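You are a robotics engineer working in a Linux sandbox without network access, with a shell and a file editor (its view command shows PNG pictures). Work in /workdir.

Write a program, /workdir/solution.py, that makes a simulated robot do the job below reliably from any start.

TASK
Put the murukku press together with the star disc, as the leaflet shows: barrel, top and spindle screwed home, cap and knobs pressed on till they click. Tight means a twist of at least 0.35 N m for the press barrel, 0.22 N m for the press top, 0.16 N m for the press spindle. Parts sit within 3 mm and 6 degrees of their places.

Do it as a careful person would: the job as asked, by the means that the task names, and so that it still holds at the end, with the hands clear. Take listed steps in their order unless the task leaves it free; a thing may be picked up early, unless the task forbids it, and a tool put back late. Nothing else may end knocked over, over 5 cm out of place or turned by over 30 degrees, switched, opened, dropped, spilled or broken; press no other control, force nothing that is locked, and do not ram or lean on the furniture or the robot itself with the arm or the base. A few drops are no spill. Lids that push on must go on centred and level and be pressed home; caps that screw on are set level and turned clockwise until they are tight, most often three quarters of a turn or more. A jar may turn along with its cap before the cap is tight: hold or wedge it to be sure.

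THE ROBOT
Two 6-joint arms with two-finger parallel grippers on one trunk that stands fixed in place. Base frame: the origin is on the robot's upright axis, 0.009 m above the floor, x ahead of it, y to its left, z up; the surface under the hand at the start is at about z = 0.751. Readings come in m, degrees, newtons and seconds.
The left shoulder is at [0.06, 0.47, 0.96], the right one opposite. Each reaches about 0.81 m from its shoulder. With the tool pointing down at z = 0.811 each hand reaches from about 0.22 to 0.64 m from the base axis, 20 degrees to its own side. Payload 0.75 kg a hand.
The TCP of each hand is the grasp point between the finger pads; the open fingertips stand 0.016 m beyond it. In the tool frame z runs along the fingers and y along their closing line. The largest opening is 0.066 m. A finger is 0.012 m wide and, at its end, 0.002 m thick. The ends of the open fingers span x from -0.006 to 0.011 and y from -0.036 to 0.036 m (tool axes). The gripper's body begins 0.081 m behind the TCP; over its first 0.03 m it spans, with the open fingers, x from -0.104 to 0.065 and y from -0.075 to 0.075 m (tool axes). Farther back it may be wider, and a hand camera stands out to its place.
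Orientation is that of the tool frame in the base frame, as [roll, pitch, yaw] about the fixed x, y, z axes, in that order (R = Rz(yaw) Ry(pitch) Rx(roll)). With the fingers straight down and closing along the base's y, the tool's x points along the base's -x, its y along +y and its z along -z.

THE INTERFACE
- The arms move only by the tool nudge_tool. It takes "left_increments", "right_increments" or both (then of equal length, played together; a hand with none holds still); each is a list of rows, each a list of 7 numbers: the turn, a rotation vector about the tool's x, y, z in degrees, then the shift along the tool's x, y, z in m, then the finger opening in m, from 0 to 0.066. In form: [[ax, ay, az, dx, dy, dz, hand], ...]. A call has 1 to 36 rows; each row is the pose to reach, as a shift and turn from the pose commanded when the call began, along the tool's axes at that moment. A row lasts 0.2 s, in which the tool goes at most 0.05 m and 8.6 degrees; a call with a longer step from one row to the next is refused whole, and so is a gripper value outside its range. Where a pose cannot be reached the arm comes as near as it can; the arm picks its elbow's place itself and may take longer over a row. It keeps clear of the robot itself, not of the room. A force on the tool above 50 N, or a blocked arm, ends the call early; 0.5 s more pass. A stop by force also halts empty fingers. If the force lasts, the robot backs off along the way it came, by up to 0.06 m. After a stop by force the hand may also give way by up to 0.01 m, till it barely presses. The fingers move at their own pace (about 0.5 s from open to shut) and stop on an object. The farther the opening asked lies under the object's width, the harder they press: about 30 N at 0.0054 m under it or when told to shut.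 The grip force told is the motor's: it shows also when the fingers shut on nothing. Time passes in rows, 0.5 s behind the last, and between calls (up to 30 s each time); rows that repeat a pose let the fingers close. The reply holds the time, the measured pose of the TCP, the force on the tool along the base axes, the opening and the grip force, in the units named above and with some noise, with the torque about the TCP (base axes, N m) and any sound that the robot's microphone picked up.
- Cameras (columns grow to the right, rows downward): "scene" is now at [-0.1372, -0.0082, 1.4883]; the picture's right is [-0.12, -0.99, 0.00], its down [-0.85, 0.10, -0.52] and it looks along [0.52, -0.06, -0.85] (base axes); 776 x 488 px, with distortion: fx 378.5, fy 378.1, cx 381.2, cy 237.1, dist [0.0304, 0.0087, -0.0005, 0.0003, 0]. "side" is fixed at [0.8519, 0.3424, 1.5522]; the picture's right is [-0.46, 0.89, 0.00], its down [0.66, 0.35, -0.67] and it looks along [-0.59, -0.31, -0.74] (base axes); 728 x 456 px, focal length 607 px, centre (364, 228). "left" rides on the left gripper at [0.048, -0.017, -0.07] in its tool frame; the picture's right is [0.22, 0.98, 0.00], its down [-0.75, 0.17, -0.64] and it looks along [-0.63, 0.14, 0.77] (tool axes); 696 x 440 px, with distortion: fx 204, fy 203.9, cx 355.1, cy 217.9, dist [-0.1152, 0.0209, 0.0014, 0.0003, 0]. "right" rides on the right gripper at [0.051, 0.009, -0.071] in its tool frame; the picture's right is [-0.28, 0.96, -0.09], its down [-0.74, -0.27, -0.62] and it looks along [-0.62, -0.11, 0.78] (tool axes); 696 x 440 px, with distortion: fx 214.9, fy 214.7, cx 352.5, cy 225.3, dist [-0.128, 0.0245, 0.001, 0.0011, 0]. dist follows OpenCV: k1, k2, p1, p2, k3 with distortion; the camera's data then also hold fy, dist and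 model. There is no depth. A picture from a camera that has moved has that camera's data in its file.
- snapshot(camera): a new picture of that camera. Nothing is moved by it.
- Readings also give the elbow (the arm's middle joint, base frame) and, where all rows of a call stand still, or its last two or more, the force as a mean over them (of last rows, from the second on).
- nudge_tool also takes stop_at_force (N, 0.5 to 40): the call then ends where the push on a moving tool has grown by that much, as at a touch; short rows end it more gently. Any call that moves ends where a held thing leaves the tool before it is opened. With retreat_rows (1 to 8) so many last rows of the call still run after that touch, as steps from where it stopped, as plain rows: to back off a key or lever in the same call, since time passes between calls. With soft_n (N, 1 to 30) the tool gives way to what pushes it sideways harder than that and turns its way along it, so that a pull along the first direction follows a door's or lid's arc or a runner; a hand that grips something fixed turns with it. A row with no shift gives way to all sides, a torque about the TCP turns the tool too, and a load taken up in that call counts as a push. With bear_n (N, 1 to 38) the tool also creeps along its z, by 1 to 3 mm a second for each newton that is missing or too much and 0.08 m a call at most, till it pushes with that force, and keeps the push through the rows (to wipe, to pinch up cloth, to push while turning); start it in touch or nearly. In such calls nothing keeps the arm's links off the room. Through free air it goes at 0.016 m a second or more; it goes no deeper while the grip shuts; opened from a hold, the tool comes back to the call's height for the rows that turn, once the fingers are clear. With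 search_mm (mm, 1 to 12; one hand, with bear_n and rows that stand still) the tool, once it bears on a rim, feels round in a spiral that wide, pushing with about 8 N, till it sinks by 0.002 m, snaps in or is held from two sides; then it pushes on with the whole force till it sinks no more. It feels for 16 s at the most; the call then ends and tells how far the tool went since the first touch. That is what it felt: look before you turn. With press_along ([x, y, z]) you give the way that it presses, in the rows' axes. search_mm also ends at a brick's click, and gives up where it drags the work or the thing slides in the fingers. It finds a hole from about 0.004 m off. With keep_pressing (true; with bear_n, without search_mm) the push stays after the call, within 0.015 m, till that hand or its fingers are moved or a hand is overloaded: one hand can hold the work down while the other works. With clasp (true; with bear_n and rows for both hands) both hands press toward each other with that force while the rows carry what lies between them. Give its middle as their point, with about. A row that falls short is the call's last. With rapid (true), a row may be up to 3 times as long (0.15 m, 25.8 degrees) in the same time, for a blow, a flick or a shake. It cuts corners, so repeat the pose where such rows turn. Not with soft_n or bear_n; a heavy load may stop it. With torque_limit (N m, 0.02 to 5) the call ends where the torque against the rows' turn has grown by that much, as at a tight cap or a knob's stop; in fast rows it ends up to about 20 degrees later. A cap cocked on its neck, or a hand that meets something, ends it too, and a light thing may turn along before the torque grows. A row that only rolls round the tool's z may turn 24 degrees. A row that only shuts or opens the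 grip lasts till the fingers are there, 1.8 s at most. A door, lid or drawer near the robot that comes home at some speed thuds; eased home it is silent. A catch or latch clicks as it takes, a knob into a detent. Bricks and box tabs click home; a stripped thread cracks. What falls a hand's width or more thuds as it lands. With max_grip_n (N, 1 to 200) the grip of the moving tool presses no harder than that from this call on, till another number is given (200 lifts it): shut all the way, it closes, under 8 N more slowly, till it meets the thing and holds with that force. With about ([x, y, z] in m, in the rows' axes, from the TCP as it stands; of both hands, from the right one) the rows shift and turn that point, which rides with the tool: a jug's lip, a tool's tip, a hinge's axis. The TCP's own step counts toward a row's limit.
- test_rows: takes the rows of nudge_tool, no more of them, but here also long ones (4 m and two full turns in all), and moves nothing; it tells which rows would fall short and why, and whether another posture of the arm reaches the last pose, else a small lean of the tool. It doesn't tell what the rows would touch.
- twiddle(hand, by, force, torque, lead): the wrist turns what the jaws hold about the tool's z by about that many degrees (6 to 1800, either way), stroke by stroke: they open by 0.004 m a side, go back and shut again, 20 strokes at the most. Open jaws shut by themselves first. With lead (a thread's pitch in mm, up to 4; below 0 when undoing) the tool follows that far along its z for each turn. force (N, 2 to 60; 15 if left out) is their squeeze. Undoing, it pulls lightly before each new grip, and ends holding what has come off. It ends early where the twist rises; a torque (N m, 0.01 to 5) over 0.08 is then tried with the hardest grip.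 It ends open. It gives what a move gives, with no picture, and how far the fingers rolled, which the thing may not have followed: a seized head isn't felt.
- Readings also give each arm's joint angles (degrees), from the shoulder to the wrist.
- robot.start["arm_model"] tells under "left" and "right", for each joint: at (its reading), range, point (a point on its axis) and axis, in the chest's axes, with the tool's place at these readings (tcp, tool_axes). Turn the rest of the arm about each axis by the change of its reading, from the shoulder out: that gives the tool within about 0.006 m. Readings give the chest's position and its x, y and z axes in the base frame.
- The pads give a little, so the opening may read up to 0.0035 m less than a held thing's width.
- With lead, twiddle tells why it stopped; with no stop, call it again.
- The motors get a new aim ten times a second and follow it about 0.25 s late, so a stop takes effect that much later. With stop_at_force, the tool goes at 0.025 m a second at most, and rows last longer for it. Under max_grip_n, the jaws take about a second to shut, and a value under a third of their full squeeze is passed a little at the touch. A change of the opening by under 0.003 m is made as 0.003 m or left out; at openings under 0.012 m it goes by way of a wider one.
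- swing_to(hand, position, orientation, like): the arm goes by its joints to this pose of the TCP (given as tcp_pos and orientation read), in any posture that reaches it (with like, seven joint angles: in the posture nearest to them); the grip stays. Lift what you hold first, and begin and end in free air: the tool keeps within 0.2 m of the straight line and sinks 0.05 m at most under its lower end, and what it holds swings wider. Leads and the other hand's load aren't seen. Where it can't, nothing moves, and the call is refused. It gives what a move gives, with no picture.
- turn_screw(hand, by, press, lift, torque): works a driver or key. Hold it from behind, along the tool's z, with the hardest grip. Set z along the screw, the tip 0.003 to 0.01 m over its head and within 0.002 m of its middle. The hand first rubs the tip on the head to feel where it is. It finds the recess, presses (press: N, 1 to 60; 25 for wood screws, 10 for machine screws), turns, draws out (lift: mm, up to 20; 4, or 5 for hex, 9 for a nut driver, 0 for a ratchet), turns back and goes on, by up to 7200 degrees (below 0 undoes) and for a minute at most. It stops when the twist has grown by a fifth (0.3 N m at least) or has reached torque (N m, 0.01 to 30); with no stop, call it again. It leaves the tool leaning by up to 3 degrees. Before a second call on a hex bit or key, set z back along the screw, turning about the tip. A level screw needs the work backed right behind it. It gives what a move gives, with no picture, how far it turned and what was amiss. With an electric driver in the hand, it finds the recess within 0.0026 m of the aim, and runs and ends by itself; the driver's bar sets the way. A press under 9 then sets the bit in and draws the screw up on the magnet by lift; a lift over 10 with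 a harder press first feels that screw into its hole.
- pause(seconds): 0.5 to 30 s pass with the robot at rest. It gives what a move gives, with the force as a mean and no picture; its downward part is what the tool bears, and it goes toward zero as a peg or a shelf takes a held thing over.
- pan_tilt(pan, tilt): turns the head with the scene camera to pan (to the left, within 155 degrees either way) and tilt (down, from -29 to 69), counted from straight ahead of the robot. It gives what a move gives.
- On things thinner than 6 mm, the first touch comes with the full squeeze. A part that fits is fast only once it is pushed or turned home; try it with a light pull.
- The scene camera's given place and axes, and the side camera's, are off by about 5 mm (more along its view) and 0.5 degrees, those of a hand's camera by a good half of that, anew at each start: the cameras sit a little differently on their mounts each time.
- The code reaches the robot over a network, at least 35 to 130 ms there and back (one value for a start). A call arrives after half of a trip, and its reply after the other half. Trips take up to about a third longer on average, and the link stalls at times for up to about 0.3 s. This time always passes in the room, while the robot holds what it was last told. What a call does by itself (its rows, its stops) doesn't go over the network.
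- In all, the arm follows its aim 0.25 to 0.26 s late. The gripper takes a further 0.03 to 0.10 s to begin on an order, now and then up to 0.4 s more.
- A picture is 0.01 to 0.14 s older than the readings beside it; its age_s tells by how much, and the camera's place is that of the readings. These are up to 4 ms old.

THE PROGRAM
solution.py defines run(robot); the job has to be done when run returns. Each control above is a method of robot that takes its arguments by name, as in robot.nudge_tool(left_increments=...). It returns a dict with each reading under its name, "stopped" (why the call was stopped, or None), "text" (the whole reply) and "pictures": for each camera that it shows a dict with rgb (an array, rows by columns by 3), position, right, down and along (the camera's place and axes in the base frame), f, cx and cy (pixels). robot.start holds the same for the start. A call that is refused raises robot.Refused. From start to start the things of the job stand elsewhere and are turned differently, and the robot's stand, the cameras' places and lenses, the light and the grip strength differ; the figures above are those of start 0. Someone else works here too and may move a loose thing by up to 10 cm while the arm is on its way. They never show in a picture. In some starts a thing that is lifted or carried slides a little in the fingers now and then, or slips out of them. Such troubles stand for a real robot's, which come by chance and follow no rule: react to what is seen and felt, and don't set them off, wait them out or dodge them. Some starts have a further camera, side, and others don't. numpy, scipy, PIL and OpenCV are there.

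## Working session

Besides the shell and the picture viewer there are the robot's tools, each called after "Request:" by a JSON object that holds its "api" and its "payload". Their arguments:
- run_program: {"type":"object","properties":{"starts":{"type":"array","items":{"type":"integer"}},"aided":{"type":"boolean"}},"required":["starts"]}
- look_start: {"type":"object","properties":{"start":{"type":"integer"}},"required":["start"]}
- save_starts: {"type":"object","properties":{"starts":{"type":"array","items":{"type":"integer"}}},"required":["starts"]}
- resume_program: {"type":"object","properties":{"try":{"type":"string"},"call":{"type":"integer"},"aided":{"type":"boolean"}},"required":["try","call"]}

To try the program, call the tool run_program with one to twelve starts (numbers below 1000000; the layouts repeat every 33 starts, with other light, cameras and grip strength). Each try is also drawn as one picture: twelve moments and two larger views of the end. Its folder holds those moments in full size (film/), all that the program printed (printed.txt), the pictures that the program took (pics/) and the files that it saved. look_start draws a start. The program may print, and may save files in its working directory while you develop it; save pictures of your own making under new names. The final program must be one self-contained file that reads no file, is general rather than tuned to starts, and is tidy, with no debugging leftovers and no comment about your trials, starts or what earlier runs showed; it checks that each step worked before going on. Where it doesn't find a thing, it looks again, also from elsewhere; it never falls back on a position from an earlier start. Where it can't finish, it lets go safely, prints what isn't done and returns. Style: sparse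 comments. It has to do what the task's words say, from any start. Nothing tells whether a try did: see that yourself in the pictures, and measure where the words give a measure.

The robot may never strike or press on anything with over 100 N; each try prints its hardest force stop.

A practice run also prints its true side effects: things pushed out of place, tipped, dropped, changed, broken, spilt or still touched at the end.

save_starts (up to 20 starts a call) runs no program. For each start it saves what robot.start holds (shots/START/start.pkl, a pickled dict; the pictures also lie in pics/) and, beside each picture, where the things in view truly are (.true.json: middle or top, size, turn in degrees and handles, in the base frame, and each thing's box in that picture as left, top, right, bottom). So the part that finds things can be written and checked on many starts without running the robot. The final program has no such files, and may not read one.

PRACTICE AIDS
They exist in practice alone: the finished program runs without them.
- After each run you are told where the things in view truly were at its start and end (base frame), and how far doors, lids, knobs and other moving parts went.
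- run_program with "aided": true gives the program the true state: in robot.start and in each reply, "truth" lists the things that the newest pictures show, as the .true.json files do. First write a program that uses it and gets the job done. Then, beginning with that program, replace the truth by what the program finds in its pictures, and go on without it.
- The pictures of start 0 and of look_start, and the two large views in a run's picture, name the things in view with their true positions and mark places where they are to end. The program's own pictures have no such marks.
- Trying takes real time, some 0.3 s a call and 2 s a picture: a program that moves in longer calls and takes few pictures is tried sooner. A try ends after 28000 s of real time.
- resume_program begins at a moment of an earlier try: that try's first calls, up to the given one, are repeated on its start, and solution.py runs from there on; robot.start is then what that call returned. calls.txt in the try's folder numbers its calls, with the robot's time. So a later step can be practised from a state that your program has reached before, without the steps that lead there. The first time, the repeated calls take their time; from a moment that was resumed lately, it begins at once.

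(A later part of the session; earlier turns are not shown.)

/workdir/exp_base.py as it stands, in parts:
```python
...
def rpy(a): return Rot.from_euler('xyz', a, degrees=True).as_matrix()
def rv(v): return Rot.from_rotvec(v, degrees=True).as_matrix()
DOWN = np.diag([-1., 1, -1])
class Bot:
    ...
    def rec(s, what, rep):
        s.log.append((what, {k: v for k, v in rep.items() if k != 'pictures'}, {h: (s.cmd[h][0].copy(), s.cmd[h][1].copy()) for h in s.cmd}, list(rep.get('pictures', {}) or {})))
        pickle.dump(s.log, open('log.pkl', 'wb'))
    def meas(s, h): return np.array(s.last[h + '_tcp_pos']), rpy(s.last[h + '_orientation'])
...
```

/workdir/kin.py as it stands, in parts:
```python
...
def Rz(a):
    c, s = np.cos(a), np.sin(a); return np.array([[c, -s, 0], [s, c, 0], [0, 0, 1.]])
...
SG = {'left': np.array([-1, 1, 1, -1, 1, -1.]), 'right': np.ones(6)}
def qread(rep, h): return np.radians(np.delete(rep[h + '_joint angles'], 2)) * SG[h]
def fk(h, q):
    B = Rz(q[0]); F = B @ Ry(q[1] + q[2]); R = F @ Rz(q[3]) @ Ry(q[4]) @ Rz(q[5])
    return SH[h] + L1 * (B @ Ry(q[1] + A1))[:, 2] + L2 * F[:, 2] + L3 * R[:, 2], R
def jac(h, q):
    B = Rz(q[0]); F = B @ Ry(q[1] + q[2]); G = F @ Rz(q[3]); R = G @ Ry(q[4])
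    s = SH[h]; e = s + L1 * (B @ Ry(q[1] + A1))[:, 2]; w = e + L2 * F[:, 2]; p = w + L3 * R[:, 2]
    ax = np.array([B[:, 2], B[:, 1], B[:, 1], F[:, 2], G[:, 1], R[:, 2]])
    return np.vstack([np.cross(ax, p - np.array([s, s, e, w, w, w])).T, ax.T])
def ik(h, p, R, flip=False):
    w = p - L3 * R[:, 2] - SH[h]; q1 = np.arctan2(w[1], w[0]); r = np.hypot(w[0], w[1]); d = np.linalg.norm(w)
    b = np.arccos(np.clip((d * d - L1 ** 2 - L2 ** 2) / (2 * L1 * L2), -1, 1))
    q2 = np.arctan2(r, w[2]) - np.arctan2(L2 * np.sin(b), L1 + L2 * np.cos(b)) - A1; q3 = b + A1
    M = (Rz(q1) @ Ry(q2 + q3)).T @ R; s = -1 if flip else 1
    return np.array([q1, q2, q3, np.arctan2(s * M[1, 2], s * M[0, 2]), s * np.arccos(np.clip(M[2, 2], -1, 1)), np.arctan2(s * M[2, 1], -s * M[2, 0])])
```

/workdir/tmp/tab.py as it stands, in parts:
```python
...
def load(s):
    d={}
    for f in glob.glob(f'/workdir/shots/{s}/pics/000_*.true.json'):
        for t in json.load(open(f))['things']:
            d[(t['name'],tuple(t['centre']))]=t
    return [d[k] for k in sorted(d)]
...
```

Request:
{"api": "run_program", "payload": {"starts": [0,1]}}

```text
start 0: the program ran to its end; ended at 230 s after 234 calls; force stops 0; side effects: none; picture: runs/003_start0/film.png
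truly, at the start (base frame, m): press stand middle [0.413, -0.03, 0.79], turned -84.0 degrees; star disc middle [0.329, 0.19, 0.77], turned -84.0 degrees; press piston middle [0.388, 0.383, 0.788], turned 20.0 degrees; cross handle middle [0.467, -0.204, 0.772], turned 30.0 degrees; press barrel middle [0.428, 0.273, 0.797], turned -17.0 degrees; press top middle [0.448, 0.1, 0.776], turned -23.0 degrees; press spindle middle [0.308, -0.074, 0.761], turned 145.0 degrees; spindle cap middle [0.331, -0.365, 0.757], turned 45.0 degrees; wooden knob middle [0.489, -0.323, 0.771], turned -129.0 degrees; wooden knob middle [0.428, -0.299, 0.771], turned 114.0 degrees; spindle board middle [0.417, -0.233, 0.77], turned -94.0 degrees; ribbon disc middle [0.332, 0.107, 0.77], turned -92.0 degrees; disc board middle [0.387, 0.187, 0.76], turned -92.0 degrees; pinhole disc middle [0.336, 0.27, 0.77], turned -92.0 degrees; murukku leaflet middle [0.6, 0.104, 0.884], turned -90.0 degrees
truly, at the end (base frame, m): press stand middle [0.413, -0.03, 0.79], turned -84.0 degrees; star disc middle [0.329, 0.19, 0.77], turned -84.0 degrees; press piston middle [0.388, 0.383, 0.788], turned 20.0 degrees; cross handle middle [0.467, -0.204, 0.772], turned 30.0 degrees; press barrel middle [0.428, 0.273, 0.797], turned -17.0 degrees; press top middle [0.448, 0.1, 0.776], turned -23.0 degrees; press spindle middle [0.308, -0.074, 0.761], turned 145.0 degrees; spindle cap middle [0.331, -0.365, 0.757], turned 45.0 degrees; wooden knob middle [0.489, -0.323, 0.771], turned -129.0 degrees; wooden knob middle [0.428, -0.299, 0.771], turned 114.0 degrees; pinhole disc middle [0.336, 0.27, 0.77], turned -92.0 degrees; spindle board middle [0.417, -0.233, 0.77], turned -94.0 degrees; disc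 board middle [0.387, 0.187, 0.76], turned -92.0 degrees; bottle cap middle [0.564, -0.515, 0.769], turned -14.0 degrees; ribbon disc middle [0.332, 0.107, 0.77], turned -92.0 degrees; murukku leaflet middle [0.6, 0.104, 0.884], turned -90.0 degrees
clock: 230.2
left_tcp_pos: [0.4147, 0.3747, 0.9241]
left_orientation: [178.7, 30.8, -175.3]
left_wrist_force: [2.2, -1.6, 0.9]
left_mean force: [1.84, -1.1, 1.64]
left_wrist_torque: [-0.02, -0.06, -0.02]
left_opening: 0.0661
left_gripper_force: 0.0
left_joint angles: [23.1, -6.1, 0.0, 130.4, -29.3, 31.8, 50.0]
left_elbow: [0.0849, 0.4588, 1.265]
right_tcp_pos: [0.4222, -0.3691, 0.9631]
right_orientation: [177.0, 36.1, 173.6]
right_wrist_force: [-0.7, 0.1, -0.7]
right_mean force: [-0.83, 0.6, -0.36]
right_wrist_torque: [-0.09, 0.2, -0.13]
right_opening: 0.0661
right_gripper_force: 0.1
right_joint angles: [22.9, -11.1, 0.0, 129.2, -28.0, 31.2, 48.5]
right_elbow: [0.061, -0.47, 1.266]
left joints allow a turn about the tool's z of: [220.0, -120.0]
right joints allow a turn about the tool's z of: [120.0, -220.0]
chest position: [0.0, -0.0001, 0.96]
chest axes: [[1.0, 0.0, 0.0], [0.0, 1.0, 0.0], [0.0, 0.0, 1.0]]
head pan, tilt: [-6.7, 58.4]

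start 1: the program ran to its end; ended at 250 s after 234 calls; force stops 0; side effects: none; picture: runs/003_start1/film.png
truly, at the start (base frame, m): press stand middle [0.407, 0.057, 0.798], turned -95.0 degrees; star disc middle [0.377, 0.277, 0.775], turned 88.0 degrees; press piston middle [0.467, 0.285, 0.803], turned -93.0 degrees; cross handle middle [0.42, -0.091, 0.779], turned 39.0 degrees; press barrel middle [0.47, 0.382, 0.789], turned -16.0 degrees; press top middle [0.471, 0.199, 0.782], turned 104.0 degrees; press spindle middle [0.377, -0.28, 0.774], turned -163.0 degrees; spindle cap middle [0.461, -0.318, 0.764], turned 63.0 degrees; wooden knob middle [0.474, -0.25, 0.778], turned 82.0 degrees; wooden knob middle [0.347, -0.046, 0.778], turned 152.0 degrees; ribbon disc middle [0.368, 0.203, 0.774], turned -95.0 degrees; disc board middle [0.423, 0.273, 0.765], turned -95.0 degrees; pinhole disc middle [0.382, 0.351, 0.775], turned -95.0 degrees; spindle board middle [0.415, -0.163, 0.777], turned -99.0 degrees; murukku leaflet middle [0.624, 0.166, 0.89], turned -92.0 degrees
truly, at the end (base frame, m): press stand middle [0.407, 0.057, 0.798], turned -95.0 degrees; star disc middle [0.377, 0.277, 0.775], turned 88.0 degrees; press piston middle [0.467, 0.285, 0.803], turned -93.0 degrees; cross handle middle [0.42, -0.091, 0.779], turned 39.0 degrees; press barrel middle [0.47, 0.382, 0.789], turned -16.0 degrees; press top middle [0.471, 0.199, 0.782], turned 104.0 degrees; press spindle middle [0.377, -0.28, 0.774], turned -163.0 degrees; spindle cap middle [0.461, -0.318, 0.764], turned 63.0 degrees; wooden knob middle [0.474, -0.25, 0.778], turned 82.0 degrees; wooden knob middle [0.347, -0.046, 0.778], turned 152.0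 degrees; pinhole disc middle [0.382, 0.351, 0.775], turned -95.0 degrees; disc board middle [0.423, 0.273, 0.765], turned -95.0 degrees; ribbon disc middle [0.368, 0.203, 0.774], turned -95.0 degrees; bottle cap middle [0.562, -0.451, 0.776], turned -56.0 degrees; spindle board middle [0.415, -0.163, 0.777], turned -99.0 degrees; murukku leaflet middle [0.624, 0.166, 0.89], turned -92.0 degrees
clock: 250.3
left_tcp_pos: [0.4151, 0.3765, 0.9249]
left_orientation: [178.5, 31.3, -175.2]
left_wrist_force: [1.9, -0.8, 2.2]
left_mean force: [1.07, -0.41, 2.0]
left_wrist_torque: [0.05, -0.02, -0.01]
left_opening: 0.066
left_gripper_force: 0.1
left_joint angles: [23.1, -6.2, 0.0, 130.6, -30.3, 31.7, 50.9]
left_elbow: [0.0841, 0.4599, 1.2649]
right_tcp_pos: [0.4228, -0.3689, 0.9647]
right_orientation: [177.1, 36.1, 174.0]
right_wrist_force: [-1.7, 0.0, 0.2]
right_mean force: [-1.92, -0.01, -0.12]
right_wrist_torque: [-0.11, 0.2, -0.14]
right_opening: 0.066
right_gripper_force: 0.1
right_joint angles: [22.9, -11.1, 0.0, 128.9, -27.3, 31.5, 47.5]
right_elbow: [0.0599, -0.47, 1.266]
left joints allow a turn about the tool's z of: [220.0, -120.0]
right joints allow a turn about the tool's z of: [120.0, -220.0]
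chest position: [0.0001, 0.0002, 0.9599]
chest axes: [[1.0, 0.0, 0.0], [0.0, 1.0, 0.0], [0.0, 0.0, 1.0]]
head pan, tilt: [2.3, 56.9]
```

```bash
cd /workdir; python3 -c "import matplotlib" ; which gcc g++ cc; python3 --version; python3 -c "import pkgutil; print([m.name for m in pkgutil.iter_modules() if 'site-packages' in str(m.module_finder) or 'dist-packages' in str(m.module_finder)])"; cat > plot.py <<'E'
import cv2,numpy as np
COL=[(200,0,0),(0,0,220),(0,150,0),(0,150,200),(180,0,180),(0,0,0)]
def panel(series,title='',w=380,h=230):
    im=np.full((h,w,3),255,np.uint8)
    X=np.concatenate([np.ravel(s[0]) for s in series]);Y=np.concatenate([np.ravel(s[1]) for s in series])
    x0,x1,y0,y1=np.nanmin(X),np.nanmax(X)+1e-9,np.nanmin(Y),np.nanmax(Y)+1e-9
    f=lambda x,y:(int(40+(x-x0)/(x1-x0)*(w-50)),int(h-20-(y-y0)/(y1-y0)*(h-40)))
    for k in range(5):
        x=x0+(x1-x0)*k/4;y=y0+(y1-y0)*k/4
        cv2.line(im,f(x,y0),f(x,y1),(225,)*3);cv2.line(im,f(x0,y),f(x1,y),(225,)*3)
        cv2.putText(im,'%.3g'%x,(f(x,y0)[0]-15,h-5),0,.33,(0,0,0));cv2.putText(im,'%.3g'%y,(0,f(x0,y)[1]+3),0,.33,(0,0,0))
    for s,c in zip(series,COL*5):
        P=[f(x,y) for x,y in zip(np.ravel(s[0]),np.ravel(s[1])) if np.isfinite(x+y)]
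        for p in P: cv2.circle(im,p,1,c,-1)
        if len(s)>2: cv2.polylines(im,[np.array(P)],False,c)
    cv2.putText(im,title,(45,12),0,.45,(0,0,0));return im
def save(ps,c,f='/workdir/tmp/a.png'):
    ps=ps+[ps[0]*0+255]*(-len(ps)%c); cv2.imwrite(f,np.vstack([np.hstack(ps[i:i+c]) for i in range(0,len(ps),c)]))
E
cat > tmp/fr.py <<'E'
import sys; sys.path.insert(0,'/workdir')
from kin import *; from exp_base import *; import plot
ps=[]
for run,h in(('003_start0','left'),('003_start1','right')):
    L=pickle.load(open(f'runs/{run}/log.pkl','rb'))
    qc=np.degrees([ik(h,*l[2][h]) for l in L]); qr=np.degrees([qread(l[1],h) for l in L]); qm=np.degrees([ik(h,np.array(l[1][h+'_tcp_pos']),rpy(l[1][h+'_orientation'])) for l in L])
    print((qr-qm).mean(0).round(3),(qr-qm).std(0).round(3))
    for j in range(6):
        ps.append(plot.panel([(np.arange(len(qc)),(qc-qm)[:,j],1)],f'{h} j{j} err'))
        ps.append(plot.panel([(np.clip(np.diff(qm[:,j]),-2.5,2.5),(qc-qm)[1:,j])],f'err vs move'))
plot.save(ps,4)
E
python3 tmp/fr.py
```

```text
Python 3.13.15
['OpenGL', 'PIL', 'absl', 'etils', 'fsspec', 'glfw', 'importlib_resources', 'mujoco', 'numpy', 'scipy', 'typing_extensions', 'zipp']
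[ 0.007  0.011 -0.032 -0.05   0.053  0.084] [0.042 0.041 0.047 0.069 0.054 0.087]
[-0.009  0.008 -0.031  0.053  0.055 -0.083] [0.04  0.041 0.047 0.074 0.051 0.087]Traceback (most recent call last):
  File "<string>", line 1, in <module>
    import matplotlib
ModuleNotFoundError: No module named 'matplotlib'
which: no gcc in (/usr/local/sbin:/usr/local/bin:/usr/sbin:/usr/bin:/sbin:/bin)
which: no g++ in (/usr/local/sbin:/usr/local/bin:/usr/sbin:/usr/bin:/sbin:/bin)
which: no cc in (/usr/local/sbin:/usr/local/bin:/usr/sbin:/usr/bin:/sbin:/bin)
```

View /workdir/tmp/a.png

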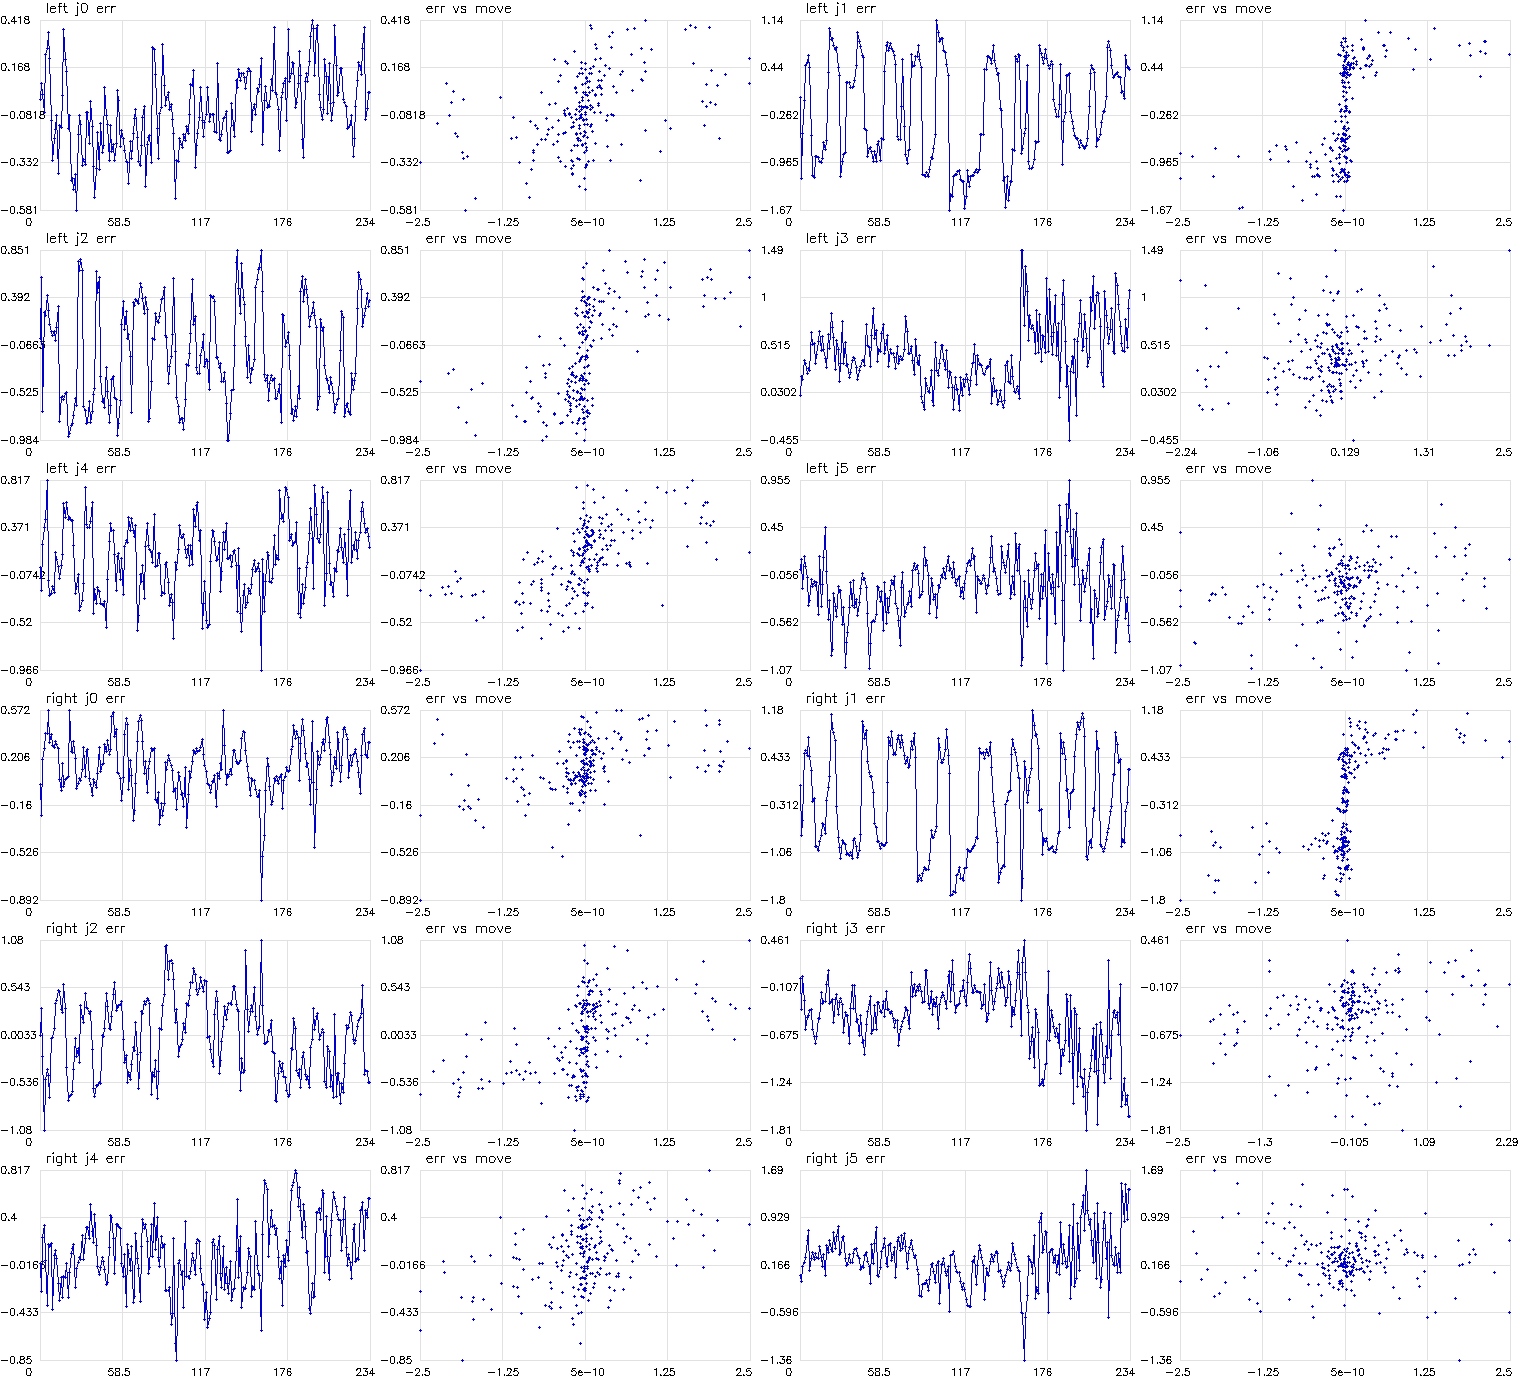

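```bash
cd /workdir; cat > tmp/fr.py <<'E'
import sys; sys.path.insert(0,'/workdir')
from kin import *; from exp_base import *; import plot
np.set_printoptions(precision=2,suppress=True,linewidth=200,floatmode='fixed',sign=' ')
run,h='003_start0','left'
L=pickle.load(open(f'runs/{run}/log.pkl','rb'))
qc=np.degrees([ik(h,*l[2][h]) for l in L]); qr=np.degrees([qread(l[1],h) for l in L]); qm=np.degrees([ik(h,np.array(l[1][h+'_tcp_pos']),rpy(l[1][h+'_orientation'])) for l in L])
for i in range(30,62):
    print(L[i][0][1:],'%.1f'%(L[i][1]['clock']-L[i-1][1]['clock']),qc[i]-qc[i-1],qm[i]-qm[i-1],qc[i]-qm[i])
ps=[]
tau=np.array([jac(h,np.radians(q)).T@np.r_[l[1][h+'_wrist_force'],l[1][h+'_wrist_torque']] for q,l in zip(qm,L)])
for j in range(6): ps.append(plot.panel([((qc-qm)[a:a+77,j],tau[a:a+77,j]) for a in (1,79,157)],f'tau vs err {j}'))
plot.save(ps,3)
E
python3 tmp/fr.py
```

```text
(1, 0) 0.8 [-0.20 -0.00  1.00  1.00 -0.50 -1.00] [ 0.02 -0.22  1.10  0.57 -0.56 -0.64] [-0.35 -0.95  0.66  0.76 -0.31 -0.58]
(1, 0) 0.7 [-0.05 -0.20 -2.00 -0.50 -0.50 -0.50] [-0.08 -0.30 -0.68 -0.06 -0.66 -0.67] [-0.31 -0.85 -0.66  0.32 -0.15 -0.40]
(1, 0) 0.7 [ 0.00 -0.50  0.00 -0.20  2.00 -1.00] [ 0.03 -0.53  0.04 -0.42  1.10 -0.36] [-0.34 -0.82 -0.70  0.54  0.74 -1.04]
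(1, 0) 0.8 [ 0.50  1.00 -0.50 -0.20  0.05 -2.00] [ 0.23 -0.04 -0.37  0.03  0.40 -2.27] [-0.07  0.22 -0.83  0.31  0.40 -0.77]
(1, 3) 1.3 [ 0.00  0.00  0.00  0.00  0.00  0.00] [ 0.00 -0.01 -0.01 -0.00  0.02 -0.10] [-0.07  0.22 -0.81  0.31  0.37 -0.67]
(1, 0) 0.8 [-0.00  0.05 -0.05 -1.00  1.00  0.20] [ 0.16  0.05 -0.25 -0.87  1.00 -0.07] [-0.23  0.22 -0.61  0.18  0.37 -0.40]
(1, 0) 0.7 [ 2.00 -0.00 -2.00  0.00  2.00  0.20] [ 1.78  0.07 -1.79 -0.05  1.95 -0.07] [-0.01  0.15 -0.82  0.23  0.43 -0.14]
(1, 0) 0.7 [-0.05  0.00 -0.10 -0.50  2.00  1.00] [ 0.08  0.01 -0.21 -0.62  1.82  1.25] [-0.14  0.14 -0.71  0.35  0.60 -0.38]
(1, 0) 0.8 [-0.50  0.00 -0.10 -1.00 -2.00  0.50] [-0.29 -0.02 -0.27 -1.03 -0.96  0.23] [-0.35  0.16 -0.54  0.39 -0.43 -0.11]
(1, 0) 0.7 [-1.00  0.05  0.00 -1.00 -0.05  0.50] [-0.84 -0.04 -0.05 -0.99 -0.28  0.79] [-0.51  0.25 -0.49  0.38 -0.21 -0.40]
(1, 0) 0.8 [-0.05  0.20  2.00 -0.20 -0.10  0.05] [-0.20 -0.02  0.87 -0.11  0.04 -0.04] [-0.36  0.47  0.65  0.29 -0.35 -0.31]
(1, 0) 0.8 [-0.10  1.00  2.00 -2.00 -2.00  0.00] [-0.29  0.51  2.20 -1.87 -2.15  0.17] [-0.17  0.95  0.44  0.16 -0.19 -0.49]
(1, 0) 0.7 [-1.00  2.00  2.00 -0.00 -0.20  0.00] [-0.81  2.12  1.86 -0.09 -0.17 -0.14] [-0.37  0.83  0.59  0.25 -0.23 -0.35]
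(1, 0) 0.8 [-2.00 -0.05 -1.00  0.05 -0.10  0.20] [-2.24  0.03 -0.04  0.01  0.01  0.06] [-0.13  0.75 -0.37  0.29 -0.34 -0.20]
(1, 0) 0.7 [-2.00 -0.20 -0.50  0.50 -1.00  2.00] [-1.85 -0.07 -0.26  0.43 -0.99  1.84] [-0.28  0.62 -0.62  0.36 -0.35 -0.04]
(1, 3) 1.3 [ 0.00  0.00  0.00  0.00  0.00  0.00] [-0.04  0.02 -0.03  0.01  0.01  0.06] [-0.24  0.59 -0.59  0.35 -0.36 -0.10]
(3, 0) 1.2 [ 0.50 -1.00 -2.00  0.00 -1.00  0.20] [ 0.19  0.05 -1.92  0.05 -1.04  0.19] [ 0.06 -0.46 -0.67  0.31 -0.32 -0.09]
(3, 0) 1.1 [ 0.20  0.00 -0.50  2.00 -0.50  1.00] [ 0.35  0.03 -0.89  1.58 -0.25  1.09] [-0.08 -0.49 -0.28  0.72 -0.57 -0.19]
(3, 0) 1.2 [ 0.05 -2.00 -0.50  2.00 -0.20 -0.10] [ 0.10 -1.61 -0.27  2.21 -0.66  0.18] [-0.13 -0.87 -0.52  0.51 -0.11 -0.47]
(3, 0) 1.1 [ 0.20 -0.10 -0.50  0.00  0.20 -2.00] [ 0.39 -0.22 -0.20  0.02 -0.16 -1.41] [-0.32 -0.76 -0.82  0.49  0.24 -1.05]
(3, 0) 1.1 [ 2.00 -0.20 -0.05 -2.00  2.00 -2.00] [ 1.82 -0.21 -0.22 -1.81  1.84 -2.27] [-0.14 -0.74 -0.65  0.30  0.41 -0.78]
(3, 0) 1.3 [ 1.00 -0.10  0.00  2.00  0.05 -0.20] [ 1.14 -0.04 -0.25  1.69  0.11 -0.42] [-0.27 -0.80 -0.40  0.61  0.35 -0.56]
(3, 0) 1.1 [ 0.00 -0.05 -0.10  1.00  0.10  0.00] [-0.04  0.10 -0.13  0.72  0.11 -0.02] [-0.23 -0.95 -0.37  0.89  0.34 -0.54]
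(3, 0) 1.2 [ 0.05 -1.00 -1.00  0.10 -0.05  1.00] [ 0.13 -1.15 -0.80  0.41  0.17  1.01] [-0.32 -0.80 -0.57  0.58  0.12 -0.55]
(3, 0) 1.1 [ 0.10 -1.00 -0.10  1.00 -1.00  0.05] [ 0.01 -0.85 -0.08  0.92 -0.65 -0.02] [-0.23 -0.95 -0.59  0.66 -0.22 -0.48]
(3, 0) 1.1 [ 1.00 -0.10 -2.00 -1.00 -0.20  0.20] [ 0.72 -0.35 -1.65 -0.69 -0.52 -0.10] [ 0.04 -0.70 -0.94  0.35  0.10 -0.18]
(1, 3) 1.4 [ 0.00  0.00  0.00  0.00  0.00  0.00] [ 0.05 -0.05 -0.11 -0.12 -0.03  0.01] [-0.01 -0.65 -0.83  0.47  0.13 -0.19]
(3, 0) 1.2 [ 0.10 -0.20  0.10 -0.05 -0.20  0.10] [ 0.34  0.08 -0.13 -0.03  0.04  0.25] [-0.25 -0.93 -0.60  0.45 -0.11 -0.34]
(3, 0) 1.2 [ 1.00  0.00  1.00  0.05 -0.50  1.00] [ 0.92 -0.32  0.27 -0.13 -0.70  0.89] [-0.17 -0.62  0.13  0.63  0.08 -0.23]
(3, 0) 1.1 [ 2.00  0.00  0.50  0.00 -2.00  1.00] [ 2.04  0.01  0.27 -0.09 -1.66  1.42] [-0.21 -0.63  0.36  0.73 -0.26 -0.65]
(3, 0) 1.2 [-0.05  1.00  0.10 -0.20  2.00  1.00] [ 0.02 -0.01  0.38  0.10  1.55  0.49] [-0.27  0.38  0.08  0.43  0.19 -0.14]
(3, 0) 1.1 [-0.00  0.50  0.20 -0.10  0.20 -2.00] [ 0.05  0.12  0.03 -0.21  0.14 -1.57] [-0.33  0.76  0.25  0.54  0.25 -0.57]
```

View /workdir/tmp/a.png

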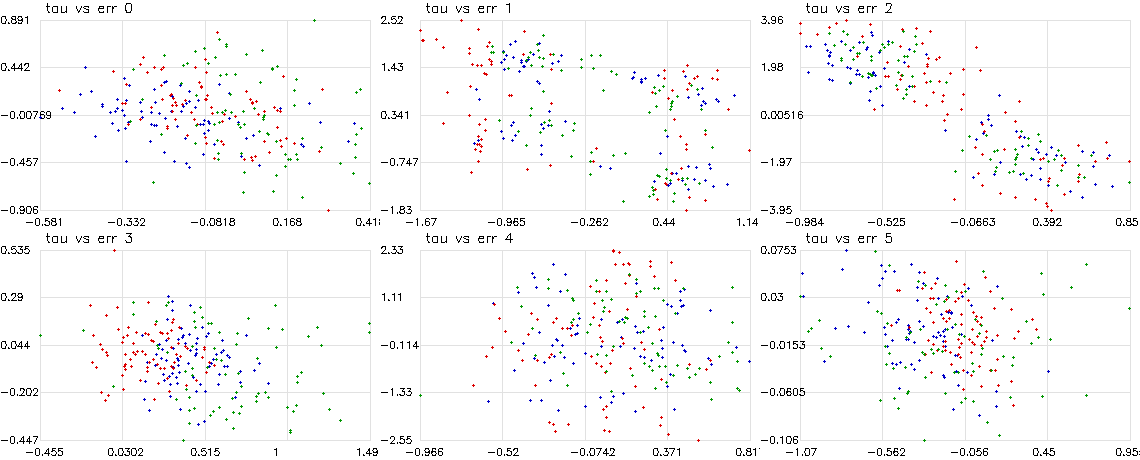

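```bash
cd /workdir; cat > tmp/fr.py <<'E'
import sys; sys.path.insert(0,'/workdir')
from kin import *; from exp_base import *; import plot
np.set_printoptions(precision=2,suppress=True,linewidth=200,floatmode='fixed',sign=' ')
E={}
for run in('003_start0','003_start1'):
  for h in('left','right'):
    L=pickle.load(open(f'runs/{run}/log.pkl','rb'))
    qc=np.degrees([ik(h,*l[2][h]) for l in L]); qm=np.degrees([ik(h,np.array(l[1][h+'_tcp_pos']),rpy(l[1][h+'_orientation'])) for l in L])
    # play model
    res=np.zeros_like(qc); D=[]
    for j in range(6):
        best=None
        for d in np.arange(0,1.5,.02):
            x=qc[0,j];o=[]
            for c in qc[:,j]: x=np.clip(x,c-d,c+d);o.append(x)
            r=(qm[:,j]-o)[2:78]; 
            if best is None or r.std()<best[0]: best=(r.std(),d,r.mean(),qm[:,j]-o-r.mean())
        res[:,j]=best[3]; D.append(best[:3])
    print(run,h,'std,delta,bias\n',np.array(D).T)
    E[run,h]=res[2:78]
    X=np.array([jac(h,np.radians(q))@np.radians(r) for q,r in zip(qm,res)])[2:78]*np.r_[1e3,1e3,1e3,57.3,57.3,57.3]
    print('cart std',X.std(0),'autocorr',np.array([np.corrcoef(X[1:,k],X[:-1,k])[0,1] for k in range(6)]))
print(np.corrcoef(res[2:78].T))
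for h in('left','right'): print([np.corrcoef(E['003_start0',h][:,j],E['003_start1',h][:,j])[0,1].round(2) for j in range(6)])
E
python3 tmp/fr.py
```

```text
003_start0 left std,delta,bias
 [[ 0.17  0.14  0.18  0.13  0.16  0.24]
 [ 0.08  0.78  0.52  0.10  0.30  0.14]
 [ 0.17  0.08  0.16 -0.47 -0.11  0.33]]
cart std [ 0.92  0.92  0.97  0.15  0.22  0.21] autocorr [ 0.46  0.51  0.71  0.40  0.48  0.23]
003_start0 right std,delta,bias
 [[ 0.14  0.24  0.20  0.14  0.19  0.22]
 [ 0.12  0.86  0.44  0.12  0.16  0.18]
 [-0.27 -0.09  0.25  0.55 -0.26 -0.37]]
cart std [ 0.89  0.86  1.08  0.17  0.21  0.15] autocorr [ 0.49  0.53  0.57  0.18  0.41  0.25]
003_start1 left std,delta,bias
 [[ 0.16  0.23  0.19  0.15  0.16  0.20]
 [ 0.12  0.84  0.38  0.10  0.22  0.12]
 [ 0.09 -0.04  0.21 -0.27 -0.15  0.25]]
cart std [ 0.87  0.97  1.15  0.16  0.18  0.18] autocorr [ 0.40  0.52  0.59  0.19  0.36  0.04]
003_start1 right std,delta,bias
 [[ 0.13  0.16  0.20  0.15  0.18  0.18]
 [ 0.16  0.82  0.36  0.12  0.14  0.08]
 [-0.23  0.08  0.10  0.43 -0.07 -0.34]]
cart std [ 0.94  0.82  1.12  0.17  0.20  0.17] autocorr [ 0.50  0.54  0.58  0.33  0.36  0.09]
[[ 1.00 -0.04  0.22 -0.15 -0.12  0.44]
 [-0.04  1.00 -0.29  0.02  0.12 -0.07]
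 [ 0.22 -0.29  1.00 -0.06 -0.52  0.32]
 [-0.15  0.02 -0.06  1.00  0.08 -0.25]
 [-0.12  0.12 -0.52  0.08  1.00 -0.29]
 [ 0.44 -0.07  0.32 -0.25 -0.29  1.00]]
[np.float64(0.35), np.float64(0.52), np.float64(0.43), np.float64(0.39), np.float64(0.3), np.float64(0.12)]
[np.float64(0.07), np.float64(0.59), np.float64(0.37), np.float64(0.42), np.float64(0.06), np.float64(0.34)]
```

```bash
cd /workdir; cat >> exp_base.py <<'E'
def both(b, tg, n=1, hold=0, tag=None, **k2):
    kw = {}
    for h, (p, R) in tg.items():
        p0, R0 = b.cmd[h]
        d = R0.T @ (p - p0); w = Rot.from_matrix(R0.T @ R).as_rotvec(degrees=True)
        n = int(max(n, np.ceil(np.linalg.norm(d) / .045), np.ceil(np.linalg.norm(w) / 8)))
        kw[h] = (w, d)
    b.last = b.r.nudge_tool(**{h + '_increments': [[float(x) for x in (*(w * k / n), *(d * k / n), b.open[h])] for k in list(range(1, n + 1)) + [n] * hold] for h, (w, d) in kw.items()}, **k2)
    b.cmd.update(tg); b.rec(('both', n, hold, tag), b.last)
E
cat kin.py exp_base.py > solution.py; cat >> solution.py <<'E'
def run(robot):
    np.set_printoptions(precision=2,suppress=True,linewidth=200)
    b = Bot(robot)
    for step, n, hold, kw in [(0.05, 1, 0, {}), (0.15, 1, 0, {}), (0.3, 1, 0, {}), (0.6, 1, 0, {}), (1.2, 1, 0, {}), (2.5, 1, 0, {}), (5, 1, 0, {}), (2.5, 10, 0, {}), (2.5, 30, 0, {}), (2.5, 1, 8, {}), (2.5, 1, 0, dict(stop_at_force=35))]:
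        tg = {h: (np.array([.33, .25 * s, .95]), DOWN) for h, s in (('left', 1), ('right', -1))}
        both(b, tg)
        q0 = {h: ik(h, *tg[h]) for h in tg}; E = {h: [] for h in tg}
        for i in range(16):
            both(b, {h: fk(h, q0[h] + np.r_[-SG[h][0] * (i + 1) * step * 1e-3 / .35, 0, 0, 0, 0, 0]) for h in tg}, n=n, hold=hold, tag=step, **kw)
            for h in tg: E[h].append(Rz(q0[h][0]).T @ (b.meas(h)[0] - b.cmd[h][0]) * 1e3)
        print(step, n, hold, kw, [np.diff(E[h], axis=0).std(0) for h in tg], np.array(E['left'])[:, 1])
E
```

```text
(no output)
```

Request:
{"api": "run_program", "payload": {"starts": [0]}}

```text
start 0: the program ran to its end; ended at 288 s after 187 calls; force stops 0; side effects: none; picture: runs/004_start0/film.png
truly, at the start (base frame, m): press stand middle [0.413, -0.03, 0.79], turned -84.0 degrees; star disc middle [0.329, 0.19, 0.77], turned -84.0 degrees; press piston middle [0.388, 0.383, 0.788], turned 20.0 degrees; cross handle middle [0.467, -0.204, 0.772], turned 30.0 degrees; press barrel middle [0.428, 0.273, 0.797], turned -17.0 degrees; press top middle [0.448, 0.1, 0.776], turned -23.0 degrees; press spindle middle [0.308, -0.074, 0.761], turned 145.0 degrees; spindle cap middle [0.331, -0.365, 0.757], turned 45.0 degrees; wooden knob middle [0.489, -0.323, 0.771], turned -129.0 degrees; wooden knob middle [0.428, -0.299, 0.771], turned 114.0 degrees; spindle board middle [0.417, -0.233, 0.77], turned -94.0 degrees; ribbon disc middle [0.332, 0.107, 0.77], turned -92.0 degrees; disc board middle [0.387, 0.187, 0.76], turned -92.0 degrees; pinhole disc middle [0.336, 0.27, 0.77], turned -92.0 degrees; murukku leaflet middle [0.6, 0.104, 0.884], turned -90.0 degrees
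truly, at the end (base frame, m): press stand middle [0.413, -0.03, 0.79], turned -84.0 degrees; star disc middle [0.329, 0.19, 0.77], turned -84.0 degrees; press piston middle [0.388, 0.383, 0.788], turned 20.0 degrees; cross handle middle [0.467, -0.204, 0.772], turned 30.0 degrees; press barrel middle [0.428, 0.273, 0.797], turned -17.0 degrees; press top middle [0.448, 0.1, 0.776], turned -23.0 degrees; press spindle middle [0.308, -0.074, 0.761], turned 145.0 degrees; spindle cap middle [0.331, -0.365, 0.757], turned 45.0 degrees; wooden knob middle [0.489, -0.323, 0.771], turned -129.0 degrees; wooden knob middle [0.428, -0.299, 0.771], turned 114.0 degrees; pinhole disc middle [0.336, 0.27, 0.77], turned -92.0 degrees; spindle board middle [0.417, -0.233, 0.77], turned -94.0 degrees; disc board middle [0.387, 0.187, 0.76], turned -92.0 degrees; ribbon disc middle [0.332, 0.107, 0.77], turned -92.0 degrees; murukku leaflet middle [0.6, 0.104, 0.884], turned -90.0 degrees; bottle cap middle [0.564, -0.515, 0.769], turned -14.0 degrees
0.05 1 0 {} [array([0.17, 0.08, 0.05]), array([0.19, 0.1 , 0.18])] [ 0.25  0.2   0.15  0.1   0.05  0.   -0.05 -0.1  -0.2  -0.25 -0.3  -0.35 -0.4  -0.45 -0.83 -0.94]
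0.15 1 0 {} [array([0.16, 0.33, 0.19]), array([0.07, 0.16, 0.  ])] [-0.79 -1.31 -1.38 -1.53 -1.68 -1.83 -1.98 -2.12 -1.15 -1.3  -1.51 -1.66 -1.25 -1.39 -1.54 -1.32]
0.3 1 0 {} [array([0.05, 0.21, 0.  ]), array([0.12, 0.28, 0.02])] [ 0.71  0.41  0.11 -0.27 -0.57 -0.86 -1.16 -1.46 -1.76 -2.06 -1.86 -2.16 -1.91 -1.7  -2.   -2.3 ]
0.6 1 0 {} [array([0.09, 0.46, 0.06]), array([0.15, 0.65, 0.13])] [-2.01 -2.11 -2.07 -2.1  -1.92 -1.09 -1.69 -1.88 -1.85 -2.23 -2.19 -1.55 -1.59 -0.42 -0.87 -0.98]
1.2 1 0 {} [array([0.15, 0.66, 0.15]), array([0.17, 0.68, 0.14])] [-0.72 -1.43 -1.45 -2.03 -1.09 -1.27 -1.56 -2.25 -1.18 -0.61 -1.8  -1.35 -1.45 -2.01 -1.22 -1.69]
2.5 1 0 {} [array([0.22, 0.58, 0.19]), array([0.21, 0.7 , 0.17])] [-2.51 -2.53 -1.67 -1.73 -2.1  -1.42 -1.32 -1.55 -1.49 -1.41 -0.8  -0.91 -2.11 -1.81 -1.19 -2.38]
5 1 0 {} [array([0.14, 0.65, 0.14]), array([0.32, 0.69, 0.19])] [-1.54 -2.42 -1.19 -1.04 -0.59 -1.18 -1.21 -2.14 -1.64 -2.76 -2.29 -2.58 -2.25 -3.09 -2.9  -2.95]
2.5 10 0 {} [array([0.46, 0.66, 0.12]), array([0.21, 0.83, 0.28])] [-1.41 -0.73 -1.91 -1.37 -1.93 -1.56 -2.13 -1.83 -1.62 -1.86 -1.86 -2.01 -2.63 -1.28 -1.88 -2.92]
2.5 30 0 {} [array([0.2 , 0.66, 0.2 ]), array([0.25, 0.57, 0.15])] [-1.2  -1.78 -1.05 -1.83 -1.55 -1.96 -2.32 -1.73 -1.04 -1.12 -2.57 -1.99 -1.25 -1.55 -1.35 -2.23]
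2.5 1 8 {} [array([0.16, 0.42, 0.19]), array([0.16, 0.57, 0.17])] [-2.26 -2.97 -3.04 -2.4  -2.4  -2.12 -1.98 -1.97 -2.09 -2.   -2.02 -2.94 -2.91 -3.1  -2.71 -1.96]
2.5 1 0 {'stop_at_force': 35} [array([0.14, 0.29, 0.2 ]), array([0.19, 0.63, 0.15])] [-2.19 -2.33 -1.79 -1.93 -2.65 -3.   -2.77 -2.91 -2.54 -2.61 -2.72 -2.72 -2.66 -2.56 -2.46 -2.28]
```

```bash
cd /workdir; cat runs/004_start0/printed.txt
```

```text
0.05 1 0 {} [array([0.17, 0.08, 0.05]), array([0.19, 0.1 , 0.18])] [ 0.25  0.2   0.15  0.1   0.05  0.   -0.05 -0.1  -0.2  -0.25 -0.3  -0.35 -0.4  -0.45 -0.83 -0.94]
0.15 1 0 {} [array([0.16, 0.33, 0.19]), array([0.07, 0.16, 0.  ])] [-0.79 -1.31 -1.38 -1.53 -1.68 -1.83 -1.98 -2.12 -1.15 -1.3  -1.51 -1.66 -1.25 -1.39 -1.54 -1.32]
0.3 1 0 {} [array([0.05, 0.21, 0.  ]), array([0.12, 0.28, 0.02])] [ 0.71  0.41  0.11 -0.27 -0.57 -0.86 -1.16 -1.46 -1.76 -2.06 -1.86 -2.16 -1.91 -1.7  -2.   -2.3 ]
0.6 1 0 {} [array([0.09, 0.46, 0.06]), array([0.15, 0.65, 0.13])] [-2.01 -2.11 -2.07 -2.1  -1.92 -1.09 -1.69 -1.88 -1.85 -2.23 -2.19 -1.55 -1.59 -0.42 -0.87 -0.98]
1.2 1 0 {} [array([0.15, 0.66, 0.15]), array([0.17, 0.68, 0.14])] [-0.72 -1.43 -1.45 -2.03 -1.09 -1.27 -1.56 -2.25 -1.18 -0.61 -1.8  -1.35 -1.45 -2.01 -1.22 -1.69]
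2.5 1 0 {} [array([0.22, 0.58, 0.19]), array([0.21, 0.7 , 0.17])] [-2.51 -2.53 -1.67 -1.73 -2.1  -1.42 -1.32 -1.55 -1.49 -1.41 -0.8  -0.91 -2.11 -1.81 -1.19 -2.38]
5 1 0 {} [array([0.14, 0.65, 0.14]), array([0.32, 0.69, 0.19])] [-1.54 -2.42 -1.19 -1.04 -0.59 -1.18 -1.21 -2.14 -1.64 -2.76 -2.29 -2.58 -2.25 -3.09 -2.9  -2.95]
2.5 10 0 {} [array([0.46, 0.66, 0.12]), array([0.21, 0.83, 0.28])] [-1.41 -0.73 -1.91 -1.37 -1.93 -1.56 -2.13 -1.83 -1.62 -1.86 -1.86 -2.01 -2.63 -1.28 -1.88 -2.92]
2.5 30 0 {} [array([0.2 , 0.66, 0.2 ]), array([0.25, 0.57, 0.15])] [-1.2  -1.78 -1.05 -1.83 -1.55 -1.96 -2.32 -1.73 -1.04 -1.12 -2.57 -1.99 -1.25 -1.55 -1.35 -2.23]
2.5 1 8 {} [array([0.16, 0.42, 0.19]), array([0.16, 0.57, 0.17])] [-2.26 -2.97 -3.04 -2.4  -2.4  -2.12 -1.98 -1.97 -2.09 -2.   -2.02 -2.94 -2.91 -3.1  -2.71 -1.96]
2.5 1 0 {'stop_at_force': 35} [array([0.14, 0.29, 0.2 ]), array([0.19, 0.63, 0.15])] [-2.19 -2.33 -1.79 -1.93 -2.65 -3.   -2.77 -2.91 -2.54 -2.61 -2.72 -2.72 -2.66 -2.56 -2.46 -2.28]
```

```bash
cd /workdir; cat >> exp_base.py <<'E'
def jmove(b, h, q, tag=None):
    p0, R0 = b.cmd[h]; q0 = qread(b.last, h); rows = []; pl, Rl = p0, R0; P = [fk(h, q0 + (q - q0) * t) for t in np.linspace(0, 1, 400)[1:]]
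    for i, (p, R) in enumerate(P):
        if i == len(P) - 1 or np.linalg.norm(p - pl) > .042 or Rot.from_matrix(Rl.T @ R).magnitude() > np.radians(7.3):
            rows.append((p, R)); pl, Rl = p, R
    while rows:
        p0, R0 = b.cmd[h]; part, rows = rows[:36], rows[36:]
        b.last = b.r.nudge_tool(**{h + '_increments': [[float(x) for x in (*Rot.from_matrix(R0.T @ R).as_rotvec(degrees=True), *(R0.T @ (p - p0)), b.open[h])] for p, R in part]})
        b.cmd[h] = part[-1]; b.rec(('jmove', tag), b.last)
        if b.last['stopped']: print('STOPPED', b.last['stopped']); b.cmd[h] = b.meas(h); return
PICS = []
def shot(b, c, tag=None):
    b.last = b.r.pause(seconds=0.5)
    rep = b.r.snapshot(camera=c); pic = dict(rep['pictures'][c]); f = 'p%03d_%s.png' % (len(PICS), c)
    cv2.imwrite(f, pic.pop('rgb')[..., ::-1]); pic.update(file=f, cam=c, tag=tag, truth=rep.get('truth'), rep={k: v for k, v in b.last.items() if k not in ('pictures', 'truth')})
    PICS.append(pic); pickle.dump(PICS, open('pics.pkl', 'wb'))
E
cat kin.py exp_base.py > solution.py; cat >> solution.py <<'E'
def run(robot):
    b = Bot(robot); rng = np.random.default_rng(1)
    park = {h: (np.array([.28, .5 * s, 1.05]), DOWN) for h, s in (('left', 1), ('right', -1))}
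    both(b, park); shot(b, 'scene'); shot(b, 'side')
    for h, s in (('left', 1), ('right', -1)):
        n = 0
        while n < 32:
            p = np.array([rng.uniform(.28, .46), s * rng.uniform(-.05, .35), rng.uniform(.90, 1.02)])
            R = rv([0, 0, np.degrees(np.arctan2(.1 - p[1], .6 - p[0])) * .7 + rng.uniform(-50, 50)]) @ rv([rng.uniform(-30, 30), rng.uniform(-35, 25), 0]) @ DOWN
            q = ik(h, p, R)
            if q[2] < np.radians(30) or q[4] < .3 or q[4] > 2.1 or abs(q[5]) > 2.9 or (p - .2 * R[:, 2])[0] > .46: continue
            jmove(b, h, q); shot(b, h); n += 1
        jmove(b, h, ik(h, *park[h]))
    for pan, tilt in ((0, 50), (25, 45), (-25, 55)):
        b.last = robot.pan_tilt(pan=pan, tilt=tilt); print(list(b.last['pictures'])); shot(b, 'scene')
E
```

```text
(no output)
```

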